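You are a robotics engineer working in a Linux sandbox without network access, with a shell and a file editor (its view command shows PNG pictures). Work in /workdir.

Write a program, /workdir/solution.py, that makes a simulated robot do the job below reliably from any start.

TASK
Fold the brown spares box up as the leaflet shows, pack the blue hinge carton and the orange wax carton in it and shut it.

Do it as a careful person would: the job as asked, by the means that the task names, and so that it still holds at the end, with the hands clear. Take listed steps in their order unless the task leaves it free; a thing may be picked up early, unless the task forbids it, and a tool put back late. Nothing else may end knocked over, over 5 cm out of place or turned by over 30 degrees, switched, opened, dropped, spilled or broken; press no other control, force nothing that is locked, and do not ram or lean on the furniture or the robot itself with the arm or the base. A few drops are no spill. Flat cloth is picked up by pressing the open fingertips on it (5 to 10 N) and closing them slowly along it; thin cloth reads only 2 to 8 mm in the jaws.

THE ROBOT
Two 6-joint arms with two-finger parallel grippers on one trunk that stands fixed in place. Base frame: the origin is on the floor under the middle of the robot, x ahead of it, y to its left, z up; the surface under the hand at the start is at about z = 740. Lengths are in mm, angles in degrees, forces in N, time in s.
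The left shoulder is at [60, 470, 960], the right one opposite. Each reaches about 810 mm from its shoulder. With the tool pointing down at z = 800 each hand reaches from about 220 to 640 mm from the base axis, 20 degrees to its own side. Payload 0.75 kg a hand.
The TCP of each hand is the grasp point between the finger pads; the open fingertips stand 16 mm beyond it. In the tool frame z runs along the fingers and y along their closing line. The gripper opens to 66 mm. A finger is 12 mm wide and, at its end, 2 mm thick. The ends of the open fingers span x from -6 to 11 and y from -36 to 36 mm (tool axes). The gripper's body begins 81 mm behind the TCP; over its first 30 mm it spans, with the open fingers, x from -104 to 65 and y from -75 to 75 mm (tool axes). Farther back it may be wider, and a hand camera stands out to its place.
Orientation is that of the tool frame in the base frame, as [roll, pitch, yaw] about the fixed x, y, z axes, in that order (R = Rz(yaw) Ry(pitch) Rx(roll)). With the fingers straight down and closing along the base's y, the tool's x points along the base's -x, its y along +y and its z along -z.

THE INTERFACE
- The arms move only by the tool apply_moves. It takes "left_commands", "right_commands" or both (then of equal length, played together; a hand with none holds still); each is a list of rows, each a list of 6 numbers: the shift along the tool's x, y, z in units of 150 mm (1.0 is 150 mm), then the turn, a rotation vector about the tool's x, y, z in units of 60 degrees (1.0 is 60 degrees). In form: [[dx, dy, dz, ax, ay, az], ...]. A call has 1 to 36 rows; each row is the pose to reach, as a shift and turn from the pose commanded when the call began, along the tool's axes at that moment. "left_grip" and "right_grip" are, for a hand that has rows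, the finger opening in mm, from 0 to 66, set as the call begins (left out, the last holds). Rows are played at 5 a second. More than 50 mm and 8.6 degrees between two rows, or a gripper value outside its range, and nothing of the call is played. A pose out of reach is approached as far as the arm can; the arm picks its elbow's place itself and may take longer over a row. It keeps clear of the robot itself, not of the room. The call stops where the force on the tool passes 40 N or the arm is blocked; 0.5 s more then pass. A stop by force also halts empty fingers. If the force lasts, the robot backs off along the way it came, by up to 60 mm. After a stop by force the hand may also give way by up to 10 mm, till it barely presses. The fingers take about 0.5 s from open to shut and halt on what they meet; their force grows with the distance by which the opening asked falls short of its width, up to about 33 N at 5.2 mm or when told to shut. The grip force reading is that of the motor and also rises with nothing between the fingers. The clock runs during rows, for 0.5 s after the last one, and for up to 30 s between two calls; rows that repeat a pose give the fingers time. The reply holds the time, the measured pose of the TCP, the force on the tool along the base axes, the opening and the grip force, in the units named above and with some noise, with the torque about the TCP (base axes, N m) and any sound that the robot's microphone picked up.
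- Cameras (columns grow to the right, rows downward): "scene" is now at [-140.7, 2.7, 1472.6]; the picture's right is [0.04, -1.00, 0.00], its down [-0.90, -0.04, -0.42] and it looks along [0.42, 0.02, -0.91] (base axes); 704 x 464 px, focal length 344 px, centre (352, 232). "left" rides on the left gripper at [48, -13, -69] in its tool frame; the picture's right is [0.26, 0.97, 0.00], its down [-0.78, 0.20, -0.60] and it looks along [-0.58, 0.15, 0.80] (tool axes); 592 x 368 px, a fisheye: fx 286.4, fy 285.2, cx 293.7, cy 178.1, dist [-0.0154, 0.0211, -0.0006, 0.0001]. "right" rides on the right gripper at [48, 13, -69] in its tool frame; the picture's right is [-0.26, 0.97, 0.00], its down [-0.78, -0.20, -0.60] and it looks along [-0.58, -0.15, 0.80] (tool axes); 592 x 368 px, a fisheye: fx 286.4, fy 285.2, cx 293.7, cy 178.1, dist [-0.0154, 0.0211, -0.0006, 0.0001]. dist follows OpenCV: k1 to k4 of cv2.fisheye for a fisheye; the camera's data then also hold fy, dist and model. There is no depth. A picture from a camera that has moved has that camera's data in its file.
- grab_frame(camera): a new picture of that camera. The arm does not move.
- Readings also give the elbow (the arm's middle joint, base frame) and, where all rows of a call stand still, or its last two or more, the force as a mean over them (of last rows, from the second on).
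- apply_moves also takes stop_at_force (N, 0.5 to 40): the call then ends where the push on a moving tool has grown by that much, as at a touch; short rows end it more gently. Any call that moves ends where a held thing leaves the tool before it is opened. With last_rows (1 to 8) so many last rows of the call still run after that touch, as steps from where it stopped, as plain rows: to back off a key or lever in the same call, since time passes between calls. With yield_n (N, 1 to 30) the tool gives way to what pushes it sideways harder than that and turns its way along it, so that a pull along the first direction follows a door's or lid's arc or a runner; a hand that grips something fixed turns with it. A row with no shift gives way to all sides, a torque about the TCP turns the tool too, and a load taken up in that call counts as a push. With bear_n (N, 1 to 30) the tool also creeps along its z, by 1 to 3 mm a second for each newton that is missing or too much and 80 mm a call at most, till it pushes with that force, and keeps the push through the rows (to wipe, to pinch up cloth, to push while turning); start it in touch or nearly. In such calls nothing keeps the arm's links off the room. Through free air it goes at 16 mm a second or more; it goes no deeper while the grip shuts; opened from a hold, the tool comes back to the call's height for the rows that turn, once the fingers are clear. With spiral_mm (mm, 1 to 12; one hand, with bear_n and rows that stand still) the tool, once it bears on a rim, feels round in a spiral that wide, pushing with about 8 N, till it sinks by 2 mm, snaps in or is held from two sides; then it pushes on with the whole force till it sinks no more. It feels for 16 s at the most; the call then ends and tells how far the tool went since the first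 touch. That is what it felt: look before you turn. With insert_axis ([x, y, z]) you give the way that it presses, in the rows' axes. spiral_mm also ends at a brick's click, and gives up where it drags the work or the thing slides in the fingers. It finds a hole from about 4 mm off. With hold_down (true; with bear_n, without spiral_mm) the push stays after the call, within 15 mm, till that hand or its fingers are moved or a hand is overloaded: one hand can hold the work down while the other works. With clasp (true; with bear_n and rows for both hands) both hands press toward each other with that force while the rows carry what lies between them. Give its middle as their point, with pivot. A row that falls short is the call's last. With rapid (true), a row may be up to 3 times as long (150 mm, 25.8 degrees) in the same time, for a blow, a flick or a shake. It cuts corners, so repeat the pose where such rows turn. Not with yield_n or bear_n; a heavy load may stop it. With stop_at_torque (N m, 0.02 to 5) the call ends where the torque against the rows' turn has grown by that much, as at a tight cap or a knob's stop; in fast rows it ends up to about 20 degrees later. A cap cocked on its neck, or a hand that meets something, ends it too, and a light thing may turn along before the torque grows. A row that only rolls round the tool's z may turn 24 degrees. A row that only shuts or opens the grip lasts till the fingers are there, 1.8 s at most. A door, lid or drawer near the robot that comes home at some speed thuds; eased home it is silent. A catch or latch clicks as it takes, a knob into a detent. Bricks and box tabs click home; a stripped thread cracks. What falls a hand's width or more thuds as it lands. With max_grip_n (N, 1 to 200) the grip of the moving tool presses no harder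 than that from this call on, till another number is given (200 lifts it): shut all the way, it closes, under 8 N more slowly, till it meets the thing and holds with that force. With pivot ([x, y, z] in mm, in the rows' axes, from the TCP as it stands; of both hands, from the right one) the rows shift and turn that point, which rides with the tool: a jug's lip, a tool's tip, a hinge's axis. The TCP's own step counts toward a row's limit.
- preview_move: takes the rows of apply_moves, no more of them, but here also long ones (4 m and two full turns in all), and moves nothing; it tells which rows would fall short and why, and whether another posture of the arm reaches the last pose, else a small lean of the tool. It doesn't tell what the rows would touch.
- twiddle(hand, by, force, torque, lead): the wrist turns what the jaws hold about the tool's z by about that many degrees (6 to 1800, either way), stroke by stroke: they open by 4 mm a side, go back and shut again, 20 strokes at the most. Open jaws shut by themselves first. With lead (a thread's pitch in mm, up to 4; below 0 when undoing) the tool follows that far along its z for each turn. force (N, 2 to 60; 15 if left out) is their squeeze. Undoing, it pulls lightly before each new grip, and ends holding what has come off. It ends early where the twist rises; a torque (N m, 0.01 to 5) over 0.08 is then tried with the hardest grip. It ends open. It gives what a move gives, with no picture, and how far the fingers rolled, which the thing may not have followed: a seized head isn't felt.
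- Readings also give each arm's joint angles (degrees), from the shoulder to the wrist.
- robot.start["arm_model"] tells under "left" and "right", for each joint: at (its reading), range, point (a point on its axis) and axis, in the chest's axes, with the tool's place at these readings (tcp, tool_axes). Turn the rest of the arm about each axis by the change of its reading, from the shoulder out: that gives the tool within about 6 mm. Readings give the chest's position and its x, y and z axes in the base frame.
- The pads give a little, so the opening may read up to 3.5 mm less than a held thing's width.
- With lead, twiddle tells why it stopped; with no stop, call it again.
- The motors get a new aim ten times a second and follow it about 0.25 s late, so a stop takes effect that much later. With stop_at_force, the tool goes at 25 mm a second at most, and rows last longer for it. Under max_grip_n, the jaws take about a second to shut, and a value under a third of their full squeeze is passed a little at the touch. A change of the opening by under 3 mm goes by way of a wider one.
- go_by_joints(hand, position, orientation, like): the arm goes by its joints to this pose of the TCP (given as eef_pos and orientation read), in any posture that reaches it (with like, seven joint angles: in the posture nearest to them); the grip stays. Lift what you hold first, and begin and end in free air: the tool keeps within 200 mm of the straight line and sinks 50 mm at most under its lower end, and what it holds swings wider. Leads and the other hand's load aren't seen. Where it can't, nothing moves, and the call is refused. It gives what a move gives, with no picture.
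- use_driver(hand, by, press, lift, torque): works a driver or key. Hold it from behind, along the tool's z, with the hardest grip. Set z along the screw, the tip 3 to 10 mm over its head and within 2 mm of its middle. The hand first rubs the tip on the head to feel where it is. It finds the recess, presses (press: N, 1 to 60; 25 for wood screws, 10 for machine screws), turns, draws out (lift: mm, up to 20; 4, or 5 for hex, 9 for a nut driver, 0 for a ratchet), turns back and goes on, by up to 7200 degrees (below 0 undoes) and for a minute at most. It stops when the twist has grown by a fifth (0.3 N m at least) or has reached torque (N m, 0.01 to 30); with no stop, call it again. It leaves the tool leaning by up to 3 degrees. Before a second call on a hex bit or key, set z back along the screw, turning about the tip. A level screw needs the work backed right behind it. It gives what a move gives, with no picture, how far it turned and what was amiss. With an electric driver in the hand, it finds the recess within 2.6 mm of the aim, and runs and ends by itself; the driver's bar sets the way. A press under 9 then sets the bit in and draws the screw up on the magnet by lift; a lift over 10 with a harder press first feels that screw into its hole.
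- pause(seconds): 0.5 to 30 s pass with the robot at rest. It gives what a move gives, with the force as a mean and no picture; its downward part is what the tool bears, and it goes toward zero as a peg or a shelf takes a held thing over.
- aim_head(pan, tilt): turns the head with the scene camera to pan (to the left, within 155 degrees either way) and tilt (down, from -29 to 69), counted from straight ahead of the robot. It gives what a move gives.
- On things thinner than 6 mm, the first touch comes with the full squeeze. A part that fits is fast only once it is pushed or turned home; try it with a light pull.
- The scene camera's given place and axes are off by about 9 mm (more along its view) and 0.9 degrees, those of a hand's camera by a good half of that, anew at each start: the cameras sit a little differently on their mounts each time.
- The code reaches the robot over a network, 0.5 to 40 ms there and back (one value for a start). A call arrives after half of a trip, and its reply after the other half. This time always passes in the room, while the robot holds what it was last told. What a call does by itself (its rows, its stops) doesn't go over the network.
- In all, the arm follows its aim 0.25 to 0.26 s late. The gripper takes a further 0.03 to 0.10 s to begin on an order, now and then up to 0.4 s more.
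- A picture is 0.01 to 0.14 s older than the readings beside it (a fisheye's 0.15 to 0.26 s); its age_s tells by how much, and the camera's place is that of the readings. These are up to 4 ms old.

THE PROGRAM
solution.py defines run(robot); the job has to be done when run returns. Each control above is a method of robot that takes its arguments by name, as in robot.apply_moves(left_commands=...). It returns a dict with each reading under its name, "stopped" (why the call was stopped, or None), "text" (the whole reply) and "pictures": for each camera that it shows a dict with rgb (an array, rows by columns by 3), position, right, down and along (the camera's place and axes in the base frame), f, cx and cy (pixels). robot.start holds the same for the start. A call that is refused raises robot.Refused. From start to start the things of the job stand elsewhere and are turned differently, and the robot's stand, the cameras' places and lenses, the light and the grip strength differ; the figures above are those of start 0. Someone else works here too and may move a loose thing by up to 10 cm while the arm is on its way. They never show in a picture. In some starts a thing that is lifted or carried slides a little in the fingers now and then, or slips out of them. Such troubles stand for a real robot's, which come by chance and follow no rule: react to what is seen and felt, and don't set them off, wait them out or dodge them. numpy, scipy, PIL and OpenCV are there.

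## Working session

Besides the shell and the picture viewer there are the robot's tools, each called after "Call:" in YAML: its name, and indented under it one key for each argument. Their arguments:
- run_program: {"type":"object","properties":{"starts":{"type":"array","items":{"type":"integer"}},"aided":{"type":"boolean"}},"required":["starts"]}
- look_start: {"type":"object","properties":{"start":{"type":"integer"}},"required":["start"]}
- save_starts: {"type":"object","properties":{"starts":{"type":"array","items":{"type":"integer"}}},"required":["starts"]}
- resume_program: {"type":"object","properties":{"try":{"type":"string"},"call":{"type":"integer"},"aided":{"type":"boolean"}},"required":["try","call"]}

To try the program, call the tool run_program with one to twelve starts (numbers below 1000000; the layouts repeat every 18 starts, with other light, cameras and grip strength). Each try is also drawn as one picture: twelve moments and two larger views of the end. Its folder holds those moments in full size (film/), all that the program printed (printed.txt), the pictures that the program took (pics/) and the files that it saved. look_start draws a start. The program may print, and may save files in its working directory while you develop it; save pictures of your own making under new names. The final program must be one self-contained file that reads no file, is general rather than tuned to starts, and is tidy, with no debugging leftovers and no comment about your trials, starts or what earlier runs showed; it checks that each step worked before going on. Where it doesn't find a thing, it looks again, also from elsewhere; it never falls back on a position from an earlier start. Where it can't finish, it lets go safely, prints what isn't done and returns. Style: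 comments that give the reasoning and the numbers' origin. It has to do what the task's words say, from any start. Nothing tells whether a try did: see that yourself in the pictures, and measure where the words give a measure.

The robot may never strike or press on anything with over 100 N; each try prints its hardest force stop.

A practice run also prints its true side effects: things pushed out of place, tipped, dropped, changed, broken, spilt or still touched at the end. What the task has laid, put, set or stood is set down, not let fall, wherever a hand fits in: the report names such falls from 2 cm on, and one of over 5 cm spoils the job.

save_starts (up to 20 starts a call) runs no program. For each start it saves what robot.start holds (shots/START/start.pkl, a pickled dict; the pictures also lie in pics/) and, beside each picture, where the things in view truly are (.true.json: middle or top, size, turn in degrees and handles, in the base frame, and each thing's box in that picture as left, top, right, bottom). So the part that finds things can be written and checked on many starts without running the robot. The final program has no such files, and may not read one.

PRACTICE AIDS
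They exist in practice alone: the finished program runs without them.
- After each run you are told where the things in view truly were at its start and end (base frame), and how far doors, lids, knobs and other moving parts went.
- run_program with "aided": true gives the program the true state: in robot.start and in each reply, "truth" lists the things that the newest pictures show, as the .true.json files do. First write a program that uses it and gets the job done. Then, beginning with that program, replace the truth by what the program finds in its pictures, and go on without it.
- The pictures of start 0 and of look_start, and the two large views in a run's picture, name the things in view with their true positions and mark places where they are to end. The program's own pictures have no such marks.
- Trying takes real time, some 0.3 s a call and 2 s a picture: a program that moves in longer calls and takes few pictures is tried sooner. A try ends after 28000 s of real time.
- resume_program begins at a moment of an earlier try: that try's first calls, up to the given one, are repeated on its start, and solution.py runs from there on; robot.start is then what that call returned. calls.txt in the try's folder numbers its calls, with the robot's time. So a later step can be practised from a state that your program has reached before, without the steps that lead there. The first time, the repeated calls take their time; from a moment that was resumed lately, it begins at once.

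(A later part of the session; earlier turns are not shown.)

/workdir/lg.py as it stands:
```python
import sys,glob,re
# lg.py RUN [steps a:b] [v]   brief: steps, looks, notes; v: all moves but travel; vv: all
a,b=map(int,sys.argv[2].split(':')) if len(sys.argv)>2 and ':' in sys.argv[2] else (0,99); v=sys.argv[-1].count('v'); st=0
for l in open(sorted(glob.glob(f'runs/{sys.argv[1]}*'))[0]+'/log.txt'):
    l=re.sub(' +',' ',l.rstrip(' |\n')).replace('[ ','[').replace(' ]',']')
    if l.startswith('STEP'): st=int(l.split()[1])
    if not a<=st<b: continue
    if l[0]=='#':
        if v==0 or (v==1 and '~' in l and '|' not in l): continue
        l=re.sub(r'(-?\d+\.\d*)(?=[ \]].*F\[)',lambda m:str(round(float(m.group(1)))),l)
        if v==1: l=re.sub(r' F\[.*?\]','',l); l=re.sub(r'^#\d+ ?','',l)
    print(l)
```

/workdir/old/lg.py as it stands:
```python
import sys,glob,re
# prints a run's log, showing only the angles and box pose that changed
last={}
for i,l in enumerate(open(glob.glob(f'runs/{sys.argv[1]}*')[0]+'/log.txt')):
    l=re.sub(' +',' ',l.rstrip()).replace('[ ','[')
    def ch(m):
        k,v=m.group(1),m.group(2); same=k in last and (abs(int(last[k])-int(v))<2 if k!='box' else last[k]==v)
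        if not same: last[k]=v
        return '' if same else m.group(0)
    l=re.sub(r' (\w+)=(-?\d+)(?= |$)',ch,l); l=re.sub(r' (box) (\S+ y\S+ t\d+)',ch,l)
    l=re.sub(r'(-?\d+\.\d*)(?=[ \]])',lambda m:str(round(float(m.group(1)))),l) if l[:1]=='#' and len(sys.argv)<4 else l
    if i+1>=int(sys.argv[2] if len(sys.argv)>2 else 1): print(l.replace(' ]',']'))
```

```bash
cd /workdir && python3 lg.py 072 16:20 v | cut -c1-170 | grep -v -E "BYJ|let_go|back_off:14"
```

```text
STEP 19 shut the lid after call 459 t=850
~stand_by:7 L[-26 288 188] e[0 0 -2] w66.0/0 | x=378 y=6 front=91 ri=98 rt=82 ro=90 back=88 lfe=90 li=99 lt=80 rw=87 lo=90 lw=88
LOOK0 #468 [376.8 1.3 0.6] err [-0.8 -4.5 0.2] lid=1/-0 flap=53/55
~tuck_flap:18 R[55 -105 255] e[0 0 0] w43.9/0 | rbe=90
tuck_flap:19 R[54 -13 227] e[-2 2 1] w43.9/0
tuck_flap:21 R[-18 -15 148] e[1 0 -2] w44.4/1 | x=375 back=91 lid=24 flap=120
LOOK1 #475 [374.4 1.5 -0.6] err [-0.2 -3.5 -0.5] lid=24/25 flap=122/120
INJECT flapout
tuck_flap:37 R[-16 -14 91] e[1 0 -1] w44.9/3 | x=368 y=4 yaw=-1 rw=89 lid=70 flap=130
STOP 479 stopped in row 4 (right hand): the held thing left the tool; the commanded pose is now the
tuck_flap:37 R[-1 -15 117] e[0 -2 -4] w47.0/1 | x=382 yaw=2 lid=54 flap=111
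PRINT Trying to shut the lid: injected
back_off:15 L[-29 288 191] e[0 0 0] w66.0/0 | flap=99
back_off:15 R[2 -160 235] e[2 0 0] w60.0/0 | lid=44 flap=77
LOOK2 #495 [393.3 0.9 2.9] err [0.2 -5. -0.3] lid=43/44 flap=78/77
LOOK3 #501 [393.1 0.6 2.9] err [-0. -5.3 -0.3] lid=43/44 flap=77/77
press:10 L[-36 104 67] e[0 -1 1] w0.0/26 | lw=90
~tuck_flap:18 R[-62 -104 179] e[0 1 -1] w43.9/0 | li=96 lt=83
tuck_flap:19 R[-62 -14 149] e[1 1 -1] w43.9/0
tuck_flap:21 R[-26 -14 142] e[-7 1 -9] w44.4/1 | lid=36 lw=88 flap=118
LOOK4 #511 [408.3 3.1 5.9] err [-0.5 -2.7 -0.2] lid=39/39 flap=102/102
tuck_flap:38 R[-22 -20 93] e[0 -1 -2] w44.4/1 | x=414 yaw=7 lid=73 flap=92
tuck_flap:41 R[-24 -20 86] e[0 -1 -2] w44.2/0 | lid=78 flap=83
tuck_flap:44 R[-23 -20 86] e[2 -1 -2] w50.4/0 | flap=76
tuck_flap:44 R[-22 -21 86] e[2 -1 -1] w58.6/0
LOOK5 #518 [416.6 2.2 6.9] err [2.6 -4.1 -0.] lid=75/77 flap=76/76
PRINT Trying to shut the lid: the flap fold stands at only 76 degrees
back_off:15 L[-33 295 190] e[0 0 0] w66.0/0
back_off:15 R[0 -161 236] e[0 -1 1] w65.5/0 | x=410 y=3 yaw=6 lid=48
LOOK6 #531 [410.1 -2.6 5.4] err [-0.1 -5.3 -0.6] lid=47/48 flap=78/76
LOOK7 #537 [409.9 -2.3 5.6] err [-0.4 -5. -0.5] lid=47/48 flap=78/76
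press:10 L[-34 105 67] e[2 0 1] w0.0/24 | lw=90
tuck_flap:19 R[-70 -14 141] e[-1 1 2] w44.4/0
tuck_flap:21 R[-24 -15 141] e[-6 0 -9] w45.1/1 | lid=37 lw=88 flap=120
~stand_by:7 L[-31 297 191] e[0 1 1] w65.8/0 | x=435 y=6 yaw=12 lid=44 flap=88
LOOK8 #547 [434.5 1.9 11.9] err [-0.1 -4.1 -0.1] lid=43/44 flap=104/88
tuck_flap:38 R[-26 -21 94] e[1 -2 -2] w43.9/1 | lid=73 flap=86
tuck_flap:41 R[-30 -21 84] e[-1 -2 -5] w43.9/1 | lid=79 flap=78
tuck_flap:44 R[-28 -21 86] e[2 -2 -2] w49.9/1 | lid=77 flap=76
tuck_flap:44 R[-27 -21 86] e[2 -2 -2] w58.3/1 | x=436
LOOK9 #554 [438.6 2.7 12.3] err [2.1 -3.6 -0.3] lid=76/77 flap=75/76
PRINT Trying to shut the lid: the flap fold stands at only 75 degrees
back_off:15 L[-26 302 191] e[0 0 0] w65.8/0
back_off:15 R[1 -161 234] e[1 -1 -1] w66.0/0 | yaw=12 lid=48
PRINT gave up shut the lid
```

```bash
cd /workdir && ls && wc -l src/*
```

```text
calib.pkl
ct.py
cv.py
dv.py
ev.py
harness.py
inj.py
kin.py
lg.py
mk.py
mock.py
model.py
mont.py
old
pics
replay.py
rp.py
runs
shots
solution.py
src
start0
t.py
t2.py
t3.py
t4.py
v
  154 src/a_geom.py
  129 src/b_box.py
  327 src/c_vision.py
  213 src/d_motion.py
  857 src/e_job.py
    8 src/z_run.py
 1688 total
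```

```bash
cd /workdir && cat src/e_job.py
```

```text
# ----------------------------------------------------------------------------- the job

# Where the box is put for each stage (x, y, yaw). Each place lets both hands reach their work,
# keeps them off the chest plate and keeps the lid short of the leaflet that stands behind it.
PLACE_FOR_BACK, PLACE_FOR_FRONT = vec(315, 25, 20), vec(348, 20, 14)
PLACE_FOR_SIDES, PLACE_FOR_LID = vec(425, 0, 0), vec(380, 0, 0)
# Where each hand's carton waits: just outside the 250 mm circle that the blank's sides sweep.
PARKING = {'left': {'x': 325, 'y': 440, 'yaw': 90}, 'right': {'x': 290, 'y': -290, 'yaw': 90}}
LOW = 14                            # height at which cartons are carried over the table
WALL = {'front': -1, 'back': 1}
# Calibration views, for the right hand: aim point (u, v) on the blank, distance of the fingertips,
# azimuth off the line from the shoulder, dip and roll. They vary every joint as the work does.
CALIBRATION_VIEWS = [(40, -70, 200, 0, 80, 0), (0, -130, 110, 0, 88, 120), (80, -20, 170, 50, 50, 150),
                     (120, -40, 190, 50, 38, 10), (60, 30, 130, 20, 62, -40), (130, -110, 130, 0, 88, -130),
                     (110, -80, 170, -50, 55, -60), (20, -150, 120, -20, 80, 30)]


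def place_of(thing):
    return vec(thing['x'], thing['y'], thing['yaw'])


def distance(place, other):
    """How far apart two places of the box are; a degree moves its edges by about 3 mm."""
    return np.abs((place - other) * (1, 1, 3)).max()


def placed(box, place):
    return {**box, 'x': place[0], 'y': place[1], 'yaw': place[2]}


class Job(Rig):

    def __init__(self, robot):
        super().__init__(robot)
        self.parked = set()

    # ------------------------------------------------------------------------- looking

    def look(self, *hands, unsure=None, closely=False):
        """Fit the box to new pictures; unsure gives the folds that have changed, with their likely angles.

        Returns how far the box lies from where it was thought to be."""
        unsure = unsure or {}
        expected = self.box = {**self.box, **unsure}
        for close, cameras in ((self.close_views(*hands) if closely else [], hands), ([], SIDE)):
            box, share = follow(close + self.views('scene', *cameras), expected, list(unsure))
            if share > 0.35:
                self.box = box
                return distance(place_of(box), place_of(expected))
        raise Trouble('the box is not to be seen')

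    def close_views(self, hand):
        """Two views of the hand's side of the box; from afar an ear hardly stands out against the board."""
        s, views = SIDE[hand], []
        for place, azimuth in ((vec(-90, 165 * s, 105), -55), (vec(-15, 160 * s, 115), -90)):
            self.travel(hand, place, pointing(azimuth * s, 73), OPEN)
            views += self.views(hand)
        self.stand_by(hand)
        return views

    def hover(self, hand, place, axes, grip, unsure=None):
        """Stop short of the work and look from there, until the box is where the hand was aimed."""
        for _ in range(4):
            self.travel(hand, place, axes, grip)
            if self.look(hand, unsure=unsure) < 15:
                return
        raise Trouble('the box keeps moving')

    def require(self, name, angle):
        if self.box[name] < angle:
            raise Trouble(f'the {name} fold stands at only {self.box[name]:.0f} degrees')

    def stand_by(self, hand):
        """Beside the box, out of the scene camera's view of it, with the hand's camera on it."""
        s = SIDE[hand]
        self.let_go(hand)
        self.arms[hand].tip = TIP
        middle = Shape(self.box).points(slice(None), MARK_PLACE).mean(0)
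        axes = pointing(-s * np.interp(middle[0], [350, 450], [92, 75]), 62)
        self.travel(hand, *relative(box_frame(self.box), (vec(350, 290 * s, TABLE + 190), axes)), OPEN)

    def find_blank(self):
        """Find the flat blank with the scene camera, turning the head if need be."""
        for pan in (0, 25, -25):
            self.call('aim_head', pan=pan, tilt=55)
            view, = self.views('scene')
            box = search_place([view], {'x': 350, 'y': 0, 'yaw': 0}, 240, 60)
            agreeing, showing = view.agreement(box, camera_on_box(view, box, view.pose))
            if agreeing > max(0.5 * showing, 60):
                self.box = box
                return view
        raise Trouble('the flat blank is not to be seen')

    def calibration_views(self, hand):
        s, views = SIDE[hand], []
        origin = relative(box_frame(self.box), (shoulder(hand), np.eye(3)))[0]
        for u, v, gap, azimuth, dip, roll in CALIBRATION_VIEWS:
            target = vec(u, -s * v, 0)
            outward = unit((target - origin) * (1, 1, 0))
            axes = pointing(np.degrees(np.arctan2(outward[1], outward[0])) - s * azimuth, dip, -s * roll)
            for inward in (0, 30, -30, 60, -60, 90, 120, 160):
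                place = target - gap * axes[:, 2] - inward * outward
                if self.can_reach(hand, place, axes):
                    self.travel(hand, place, axes)
                    views.append((hand, *self.views(hand), self.arms[hand].q))
                    break
        self.stand_by(hand)
        return views

    def survey(self):
        """Find the blank, and use it as a target to calibrate both arms and all three cameras."""
        for hand in SIDE:
            self.stand_by(hand)
        self.find_blank()
        before = place_of(self.box)
        shots = self.calibration_views('left') + self.calibration_views('right')
        scene = self.find_blank()
        if np.abs(place_of(self.box) - before).max() > 5:
            raise Trouble('the blank was moved during calibration')
        self.calibrate(shots, scene)

    def calibrate(self, shots, scene):
        rough, views = self.box, [view for _, view, _ in shots]
        spread = np.r_[20, 20, 2, ERROR_SPREAD, ERROR_SPREAD]

        def errors(x):
            return {'left': x[3:18], 'right': x[18:]}

        def build(x):
            return (placed(rough, place_of(rough) + x[:3]),
                    [self.arms[hand].camera_pose(q, errors(x)[hand]) for hand, _, q in shots])

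        def pose_misfit(x, found):
            box, poses = build(x)
            gaps = [relative(relative(box_frame(box), poses[i]), pose) for i, pose in found.items()]
            return np.concatenate([np.r_[p / 3, turn_vector(R)] for p, R in gaps] + [x / spread])

        # At first the stated camera poses are too far off to match lines by. So each picture is
        # searched on its own, and the arms are fitted to the poses of those that fit well.
        x = np.zeros(len(spread))
        for reach, swing in ((64, 8), (24, 4)):
            box, poses = build(x)
            found = {}
            for i, view in enumerate(views):
                view.pose = poses[i]
                seen = search_place([view], box, reach, swing)
                pose = camera_on_box(view, seen, view.pose)
                agreeing, showing = view.agreement(seen, pose)
                if agreeing > max(0.68 * showing, 30):
                    found[i] = relative(box_frame(seen), pose)
            x = least_squares(pose_misfit, x, args=(found,), loss='soft_l1', x_scale=spread, max_nfev=20).x
        x = adjust(views, build, spread, (4, 2.5, 2), x)
        box, poses = build(x)
        shares = [np.divide(*np.add(view.agreement(box, pose), (0, 1))) for view, pose in zip(views, poses)]
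        for hand in SIDE:
            if sum(share > 0.6 for share, shot in zip(shares, shots) if shot[0] == hand) < 5:
                raise Trouble(f'the pictures of the {hand} hand do not fit together')
        for hand, arm in self.arms.items():
            arm.errors = errors(x)[hand]
            arm.goal = arm.true_pose(arm.aimed)
        stated = stated_pose(scene.picture)
        p, R = relative(stated, compose(box_frame(box), relative(box_frame(rough), scene.pose)))
        self.scene_error = adjust([scene], lambda y: (box, [nudged(stated, y)]), vec(9, 9, 14, 1, 1, 1),
                                  (6, 3, 2, 2), np.r_[p, turn_vector(R)])
        self.box = box

    # ------------------------------------------------------------------------- holding the box

    def upright(self, hand, place, closing, lean=0):
        """Axes for fingers that point down, leaning away from the shoulder, and close along closing;
        of the two ways round, the one that turns the wrist less."""
        frame = box_frame(self.box)
        azimuth = np.degrees(np.arctan2(closing[0], -closing[1]))
        if pointing(azimuth, 0)[:, 2] @ (place - frame[1].T @ (shoulder(hand) - frame[0])) < 0:
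            azimuth += 180
        return pointing(azimuth, 90 - lean)

    def press(self, hand, u, v, force, height=CARD):
        """Pin the blank to the table with shut fingers that slant in from the hand's own side."""
        arm, place, ways = self.arms[hand], vec(u, v, height), []
        if not arm.holding:
            arm.tip, axes = vec(7.5, 0, 16), pointing(-103 * SIDE[hand], 51)
            self.travel(hand, place + 40 * (UP - axes[:, 2]), axes, 0)
            ways = [to(place + 12 * UP), to(place + 4 * UP), to(place)]
        elif arm.holding != ('press', u, v):
            # With only its front wall up, the blank would tip onto its lid; so the fingers stay low.
            ways = [to(), to(self.where(hand)[0] + 7 * UP), to(place + 7 * UP), to(place)]
        self.move(hand, *ways, to(push=-force * UP))
        arm.holding = 'press', u, v

    def clamp_front(self, hand, v, destination):
        """Hold the box by its front wall, v mm to the hand's side, after sliding it to a destination."""
        arm, s = self.arms[hand], SIDE[hand]
        if arm.holding == ('clamp', v):
            return
        if not self.arms[OTHER[hand]].pins_blank:
            self.stand_by(OTHER[hand])
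        self.let_go(hand)
        # The tips stay 10 mm above the packed cartons, and the hand comes and goes by the front,
        # since the bent flap overhangs the box.
        arm.tip, place, axes = TIP, vec(-66.5, v * s, 32), pointing(-90 * s, 75, 180)
        self.hover(hand, place + (-35, 30 * s, 67), axes, 44)
        self.move(hand, to(place + 42 * UP, axes), to(place))
        self.move(hand, grip=0)
        if not 0.8 < arm.opening < 6:
            raise Trouble('the front wall is not in the jaws')
        if self.arms[OTHER[hand]].pins_blank:
            self.stand_by(OTHER[hand])
        if distance(place_of(self.box), destination) > 12:
            self.drag(hand, place + UP, axes, destination)
        self.move(hand, to(push=-8 * UP))
        arm.holding = 'clamp', v

    def drag(self, hand, place, axes, *destinations):
        """Slide the box, held at the given pose, through places on the table."""
        ways, last = [], place_of(self.box)
        for destination in destinations:
            count = int(np.abs((destination - last) * (1, 1, 4)).max() / 18) + 1
            ways += [to(*relative(box_frame(self.box), compose(box_frame(placed({}, stop)), (place, axes))))
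                     for stop in np.linspace(last, destination, count + 1)[1:]]
            last = destination
        self.move(hand, *ways)
        self.box = placed(self.box, last)

    def let_go(self, hand):
        arm = self.arms[hand]
        if not arm.holding:
            return
        place, axes = self.where(hand)
        if arm.holding[0] == 'clamp':
            self.move(hand)
            self.move(hand, to(), to(), to(), to(place + 42 * UP), to(place + (-35, 30 * SIDE[hand], 67)), grip=30)
        else:
            self.move(hand, to(), to(place + 9 * UP), to(place + 40 * (UP - axes[:, 2])))
        arm.holding = None

    def way_out(self, hand):
        """Waypoints that take an empty hand clear: over the lid, over the walls or out to its side."""
        place, axes = self.where(hand)
        if 'flap' in self.box and abs(place[1]) < 45 and place[2] > 55:
            return to(place - 50 * axes[:, 2]), to(vec(place[0] - 20, 50 * SIDE[hand], 235)), to(vec(0, 160 * SIDE[hand], 235))
        if axes[2, 2] < -sin(35):
            return [to(place + max(110 - place[2], 0) * UP)]
        return [to(place + max(190 - abs(place[1]), 0) * SIDE[hand] * Y)]

    def back_off(self):
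        """After trouble: stop pushing, put down what is held and draw the hands out the way they came in."""
        self.call('pause', seconds=0.5)
        for hand, arm in sorted(self.arms.items(), key=lambda item: bool(item[1].holding)):
            if not arm.pins_blank:
                arm.tip = TIP
                arm.settle()
            self.by_joints(hand, arm.aim(arm.goal, arm.push), arm.q)
            if arm.load and arm.opening > 38:
                place = self.where(hand)[0]
                self.lift(hand, max(100 - place[2], 0) * (abs(place[1]) < 170))
                self.put_aside(hand)
            elif not arm.holding:
                arm.load = None
                self.move(hand, grip=min(OPEN, arm.opening + 16))
                self.move(hand, *self.way_out(hand))
            if not arm.pins_blank:
                self.stand_by(hand)

    # ------------------------------------------------------------------------- front and back wall

    def crank(self, hand, name, u, crease, length, axes):
        """Give a flat end panel a first bend, so that a finger can get at it.

        Nothing gets under board that lies on the table. So the jaws span the panel: one tip pins
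        its crease, the other presses on its cut edge, and the hand rocks 30 degrees about the
        first. The edge comes up by friction, and the panel keeps about a third of that angle."""
        arm, s = self.arms[hand], SIDE[hand]
        place, down = vec(u, s * (crease + length + 4 - 66.3), CARD), -14 * UP
        inner, low_edge = -np.sign(s * axes[1, 1]), 7.5 if axes[2, 0] < 0 else -3.3
        # Rocked 2.6 degrees outward, the outer tip stands on the table as the inner one meets the board.
        arm.tip, landing = vec(low_edge, 33.3 * inner, 16), rot(X, -2.6 * s) @ axes
        self.hover(hand, place + 70 * UP, landing, OPEN)
        self.move(hand, to(place + 12 * UP, landing), to(place + 4 * UP), to(place), to(push=down))
        arm.tip = vec(low_edge, 31 * inner, 16)
        self.move(hand, *[to(place, push=down)] * 4, grip=52, squeeze=12)
        self.move(hand, to(place, rot(X, 30 * s) @ axes, down))
        held = arm.opening > 56.5                   # a tip that slips off the edge closes to about 54
        arm.tip = vec(low_edge, 33.3 * inner, 16)
        self.move(hand, *[to(place, push=-4 * UP)] * 2, to(place + 4 * UP, rot(X, 15 * s) @ axes),
                  to(place + 50 * UP, axes), grip=OPEN)
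        self.box[name] = 10 if held else 0
        if not held:
            raise Trouble(f'the finger slipped off the {name} panel')

    def ear_axes(self, hand, wall):
        return self.upright(hand, vec(90 * WALL[wall], 105 * SIDE[hand], 0), Y, 15 if wall == 'back' else -8)
< truncated lines 293-575 >
...at, carton = carton, self.locate(name, self.views(hand)) or self.find(name)
            if np.linalg.norm(place_of(carton)[:2] - place_of(aimed_at)[:2]) < 20:
                break
        place, axes = self.carton_grasp(hand, carton, lean, roll)
        self.travel(hand, place + 70 * UP, axes)
        self.move(hand, to(place))
        self.move(hand, to(), to(), grip=30, squeeze=20)
        arm.load = name, relative(self.carton_pose(carton), self.where(hand, measured=True))
        seat = self.seat(hand, 0)
        self.lift(hand, LOW)
        self.check_load(hand)
        return seat

    def check_load(self, hand):
        arm = self.arms[hand]
        name = arm.load[0]
        if abs(arm.opening - CARTONS[name][1][1]) > 5:
            arm.load = None
            raise Trouble(f'the {name} is not in the jaws')

    def seat(self, hand, height):
        """Where the hand's camera sees the held carton, in the tool's axes; height is that of its underside."""
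        name = self.arms[hand].load[0]
        carton = self.locate(name, self.views(hand), TABLE + height)
        return relative(self.where(hand, measured=True), self.carton_pose(carton, height))[0] if carton else np.zeros(3)

    def carry(self, hand, place, axes):
        """Take a held carton to a pose along a straight line, with the wrist turning the way it can."""
        arm, start = self.arms[hand], self.where(hand)[0]
        middle = arm.true_pose((arm.aimed + arm.readings_for(self.in_base(hand, place, axes))) / 2)
        self.move(hand, to((start + place) / 2, relative(box_frame(self.box), middle)[1]), to(place, axes))
        self.check_load(hand)

    def set_down(self, hand, place):
        """Lower a held carton, and open the jaws only if it has got down."""
        arm = self.arms[hand]
        self.move(hand, to(place + 8 * UP), to(place))
        if self.where(hand, measured=True)[0][2] > place[2] + 15:
            raise Trouble(f'something is in the way of the {arm.load[0]}')
        arm.load = None
        self.move(hand, grip=min(OPEN, arm.opening + 8))
        self.move(hand, to(place + 30 * UP), to(place + (-25, 0, 100)))

    def put_aside(self, hand):
        """Take the held carton to its parking place, at its present height."""
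        arm = self.arms[hand]
        poses = [compose(self.carton_pose({**PARKING[hand], 'yaw': yaw}), arm.load[1]) for yaw in (90, -90)]
        place, axes = min(poses, key=lambda pose: abs(arm.readings_for(self.in_base(hand, *pose))[5]))
        self.carry(hand, vec(*place[:2], self.where(hand)[0][2]), axes)
        self.set_down(hand, place)

    def park(self, name, carton):
        """Move a carton to where it is out of the blank's way and lies right for packing."""
        hand = CARTONS[name][0]
        offset = place_of(carton) - place_of(PARKING[hand])
        if np.linalg.norm(offset[:2]) < 20 and abs(sin(offset[2])) < sin(20):
            return carton
        self.pick(name, carton)
        self.put_aside(hand)
        return PARKING[hand]

    def park_cartons(self):
        """Park each carton as soon as the blank has left its place free."""
        for name, (hand, *_) in CARTONS.items():
            middle, R = self.carton_pose(PARKING[hand])
            ends = middle + np.outer((-30, 0, 30), R[:, 0])
            if name not in self.parked and max(depth_in(panel, ends).max() for panel in NAMES) < -35:
                self.stand_by(hand)
                self.park(name, self.find(name))
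                self.stand_by(hand)
                self.parked.add(name)

    def packed(self, name):
        """Whether the carton lies flat on the box's floor, for only then do two cameras agree on its
        place, and leaves room for flap and wings and for the fingers that bring the other carton."""
        hand, size = CARTONS[name][:2]
        s = SIDE[hand]
        self.travel(hand, vec(-45, 150 * s, 190), pointing(-60 * s, 70, 90 * s), OPEN)
        places = [self.locate(name, [view], TABLE + CARD) for view in self.views(hand, 'scene')]
        self.stand_by(hand)
        if not all(places):
            return False
        (middle, R), (other_middle, _) = map(self.carton_pose, places)
        reach = np.abs(R) @ size / 2
        return (np.linalg.norm(middle - other_middle) < 12 and -57 < middle[0] - reach[0] < 30
                and abs(middle[1]) + reach[1] < 90 and (hand == 'right' or middle[1] - reach[1] > -2))

    def pack(self, name):
        """Lay a carton lengthwise from front to back in its hand's half of the box."""
        hand = CARTONS[name][0]
        arm, s = self.arms[hand], SIDE[hand]

        def target():
            poses = [compose((vec(2, 34 * s, CARD), rot(UP, yaw)), arm.load[1]) for yaw in (0, 180)]
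            return max(poses, key=lambda pose: pose[1][0, 0])

        if self.arms[OTHER[hand]].holding:
            self.stand_by(OTHER[hand])
        carton = self.find(name)
        inside = depth_in('floor', self.carton_pose(carton)[0]) > 0
        # The hand leans toward the robot with its bracket on that side, to stay clear of the open lid.
        seat = self.pick(name, carton if inside else self.park(name, carton), 15, 180)
        ways = []
        if not inside:
            self.look()
            self.carry(hand, vec(-30, 185 * s, self.where(hand)[0][2]), target()[1])
            self.look()
            if np.linalg.norm(self.seat(hand, LOW) - seat) > 6:     # it may hang by the fingertips alone
                raise Trouble(f'the {name} has slid in the jaws')
            ways = [to(self.where(hand)[0] + 75 * UP), to(vec(-20, 34 * s, 94), target()[1]), to(target()[0] + 70 * UP)]
        place, axes = target()
        self.move(hand, *ways, to(place + LOW * UP, axes))
        self.check_load(hand)
        self.set_down(hand, place)
        if not self.packed(name):
            raise Trouble(f'the {name} does not lie well in the box')

    # ------------------------------------------------------------------------- the lid

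    def fold_flap(self):
        """Clamp the tuck flap from the side and roll it forward; of 115 degrees about half stay."""
        hand, arm = 'right', self.arms['right']
        self.clamp_front('left', 30, PLACE_FOR_LID)
        self.look(hand, unsure={name: self.box.get(name, 0) for name in ('lid', 'flap')})
        start = self.box['flap']

        def at(angle, v=80):
            return to(on_panel({**self.box, 'flap': angle}, 'flap', 286, -v),
                      rot(Y, 90 - self.box['back'] - self.box['lid'] - angle) @ pointing(90, 0, 180))

        arm.tip = TIP
        self.travel(hand, *at(start, 170)[:2], 50)
        self.move(hand, at(start))
        self.move(hand, grip=0, squeeze=15)
        self.move(hand, *map(at, arc(start, 115)))
        self.move(hand, *map(at, arc(115, 62)))
        self.move(hand, to(), to(), to(), at(62, 170), grip=30)
        self.stand_by(hand)
        self.look(hand, unsure={'lid': self.box['lid'], 'flap': 58, 'right wing': self.box['right wing']})
        self.require('flap', 45)

    def fold_wing(self, hand):
        """Push a wing round with the back of a finger, then pinch it nearly flat against the lid,
        so that it stays at about 87 degrees and goes in by itself."""
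        arm, s, name, opening = self.arms[hand], SIDE[hand], f'{hand} wing', 56
        if not self.arms[OTHER[hand]].holding:
            self.clamp_front(OTHER[hand], 30, PLACE_FOR_LID)
            self.look(hand, unsure={'lid': self.box['lid'], name: self.box.get(name, 0)})

        def at(angle, gap=2, radius=42):
            # The push also tips back wall and lid forward, until it points along their creases.
            folds = {'back': np.interp(angle, [0, 15, 40, 90], [self.box['back'], 93, 93, 89]), name: angle,
                     'lid': np.interp(angle, [0, 15, 40, 90], [0, 8, 8, 0]) + self.box['lid']}
            return to(on_panel(folds, name, 182, s * (97.6 + radius), -gap),
                      pointing(-s * np.interp(angle, [0, 90], [100, 90]), 20),
                      panel_poses(folds)[name][1][:, 2] * np.interp(angle, [0, 15, 40, 90], [0, 5, 5, 3.5]))

        arm.tip = vec(2, -s * (opening / 2 + 1), 16)
        self.travel(hand, *at(0, 25, 90)[:2], opening)
        self.move(hand, at(0, 15))
        for begin in (0, 45, 90):
            self.move(hand, *map(at, arc(begin, begin + 45)))
        arm.tip, place = TIP, on_panel({**self.box, 'back': 89}, 'lid', 190, 67 * s, 5)
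        self.move(hand, *[to(place)] * 5, grip=12)
        self.move(hand, to(place), to(place - 15 * X), grip=OPEN)
        self.move(hand, to(place + (-15, 120 * s, 25)))
        self.stand_by(hand)
        self.look(hand, unsure={'back': 89, 'lid': self.box['lid'], name: 87})
        self.require(name, 80)

    def tuck_flap(self):
        """Straddle lid and flap, which bends the flap under, and swing both down till it is behind the front wall.

        To pass that wall the flap needs 103 degrees. It gets about 120 and no more, since its
        spring against the wall is what keeps the lid shut."""
        hand, arm, lid, flap = 'right', self.arms['right'], self.box['lid'], self.box['flap']

        def push(angle, along):
            return rot(Y, -angle) @ vec(-2, 0, -along)

        def on_flap(angle, bend, along, gap=0):
            return to(on_panel({**self.box, 'lid': angle, 'flap': bend}, 'flap', 294, -15, -CARD / 2 - gap),
                      rot(Y, min(33 - angle, 5)) @ pointing(90, np.interp(angle, [0, 28], [62, 78])),
                      push(angle, along) * (gap == 0))

        if lid > 25:                                # the push on the flap would then slide the box away
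            self.press('left', -35, 105, 12, 66)
        arm.tip, (place, axes, _) = vec(4, 22, 16), on_flap(lid, flap, 0, 11)
        self.travel(hand, place + (0, -90, 30), axes, 44)
        self.move(hand, to(place))
        self.box['back'] = 91                       # pulled forward, it rests on its ears
        self.move(hand, on_flap(max(lid, 14), flap + 8, 2), on_flap(max(lid, 22), max(flap + 16, 90), 4),
                  on_flap(28, 117, 5), step=4)
        if lid > 25:
            self.stand_by('left')
        self.look('left', unsure={'lid': 26, 'flap': 118})
        # The board sticks to the fingertips, so the swing starts from where the one on the lid really is.
        arm.tip = vec(4, -22, 16)
        place, axes = self.where(hand, measured=True)
        hinge = on_panel({'back': 91}, 'lid', 129.4, place[1], -CARD / 2)
        start = np.degrees(np.arctan2(hinge[0] - place[0], place[2] - hinge[2]))

        def swung(angle):
            R = rot(Y, start - angle)
            return to(hinge + R @ (place - hinge), R @ axes, push(angle, 5 * cos(angle)))

        self.move(hand, *map(swung, arc(start, 71, 5)), step=2.5)
        # The hand rights itself on the lid and so lets the flap spring against the wall. The jaws
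        # open only once the front finger is above that wall.
        self.move(hand, to(swung(76)[0], rot(Y, -22) @ pointing(90, 78), -2 * UP), step=3)
        for tilt, opening in ((11, 50), (0, 58)):
            arm.tip = vec(4, -opening / 2, 16)
            self.move(hand, to(swung(76)[0], rot(Y, -tilt) @ pointing(90, 78), -2 * UP), grip=opening, step=3)
        self.look('left', unsure={'lid': 76, 'flap': 100})
        self.require('lid', 62)
        self.require('flap', 85)

    def shut_lid(self):
        """Tuck the flap in and press the lid shut with one finger."""
        hand, arm = 'right', self.arms['right']

        def on_lid(angle):
            return on_panel({'back': 90, 'lid': angle}, 'lid', 220, -15, -CARD / 2)

        if self.box['lid'] < 15 and distance(place_of(self.box), PLACE_FOR_LID) > 40:
            self.clamp_front('left', 30, PLACE_FOR_LID)
        for either in SIDE:
            self.stand_by(either)
        self.look(*SIDE, unsure={name: self.box[name] for name in ('lid', 'flap')})
        if self.box['lid'] < 62:
            self.tuck_flap()
        else:
            arm.tip = vec(4, -29, 16)
            self.travel(hand, on_lid(self.box['lid']) + 50 * UP, pointing(90, 78), 58)
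        self.move(hand, to(on_lid(91), rot(Y, 8) @ pointing(90, 78), -7 * UP), step=3)
        self.call('pause', seconds=20)              # the lid's crease relaxes meanwhile
        self.move(hand, to(on_lid(91) + 10 * UP), to(on_lid(91) + 90 * UP))
        self.stand_by(hand)
        self.box['flap'] = 88
        self.look(*SIDE, unsure={'lid': 90, 'left wing': 90, 'right wing': 90})
        for name, angle in (('lid', 85), ('left wing', 45), ('right wing', 45)):
            self.require(name, angle)

    # ------------------------------------------------------------------------- the whole

    def steps(self):
        """The leaflet's order. Each step comes with the folds that it may leave at any angle if it fails."""
        steps = [('find the blank', self.survey, []),
                 ('move the cartons aside', self.park_cartons, []),
                 ('bring the blank within reach', self.fetch_blank, ['left back ear']),
                 ('start the back wall', partial(self.start_wall, 'back'), ['back', 'right back ear']),
                 ('move the cartons aside', self.park_cartons, []),
                 ('start the front wall', partial(self.start_wall, 'front'), ['front', 'right front ear']),
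                 ('fold up the front wall', self.fold_front, ['front']),
                 ('fold up the back wall', self.fold_back, ['back'])]
        for hand in ('left', 'right'):
            steps += [(f'fold in the {hand} ears', partial(self.fold_ears, hand), [])]
        for hand in ('right', 'left'):
            folds = [f'{hand} outer', f'{hand} inner']
            steps += [(f'raise the {hand} wall', partial(self.raise_side, hand), folds),
                      (f'lock the {hand} wall', partial(self.lock_side, hand), folds)]
        steps += [(f'pack the {name}', partial(self.pack, name), []) for name in CARTONS]
        steps += [('fold the tuck flap', self.fold_flap, ['flap'])]
        steps += [(f'fold the {hand} wing', partial(self.fold_wing, hand), [f'{hand} wing']) for hand in ('right', 'left')]
        return steps + [('shut the lid', self.shut_lid, ['lid', 'flap'])]

    def attempt(self, what, step, folds):
        """Do one step. After trouble the hands back off, and the step starts again from what is seen then."""
        for again in range(5):
            try:
                if again:
                    self.back_off()
                if again and step != self.survey:
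                    self.look(*SIDE, unsure={name: self.box.get(name, 0) for name in folds})
                step()
                return True
            except (Trouble, self.robot.Refused) as trouble:
                print(f'Trying to {what}: {trouble}')
        with suppress(Trouble, self.robot.Refused):
            self.back_off()
            self.stand_by('left')
        return False
```

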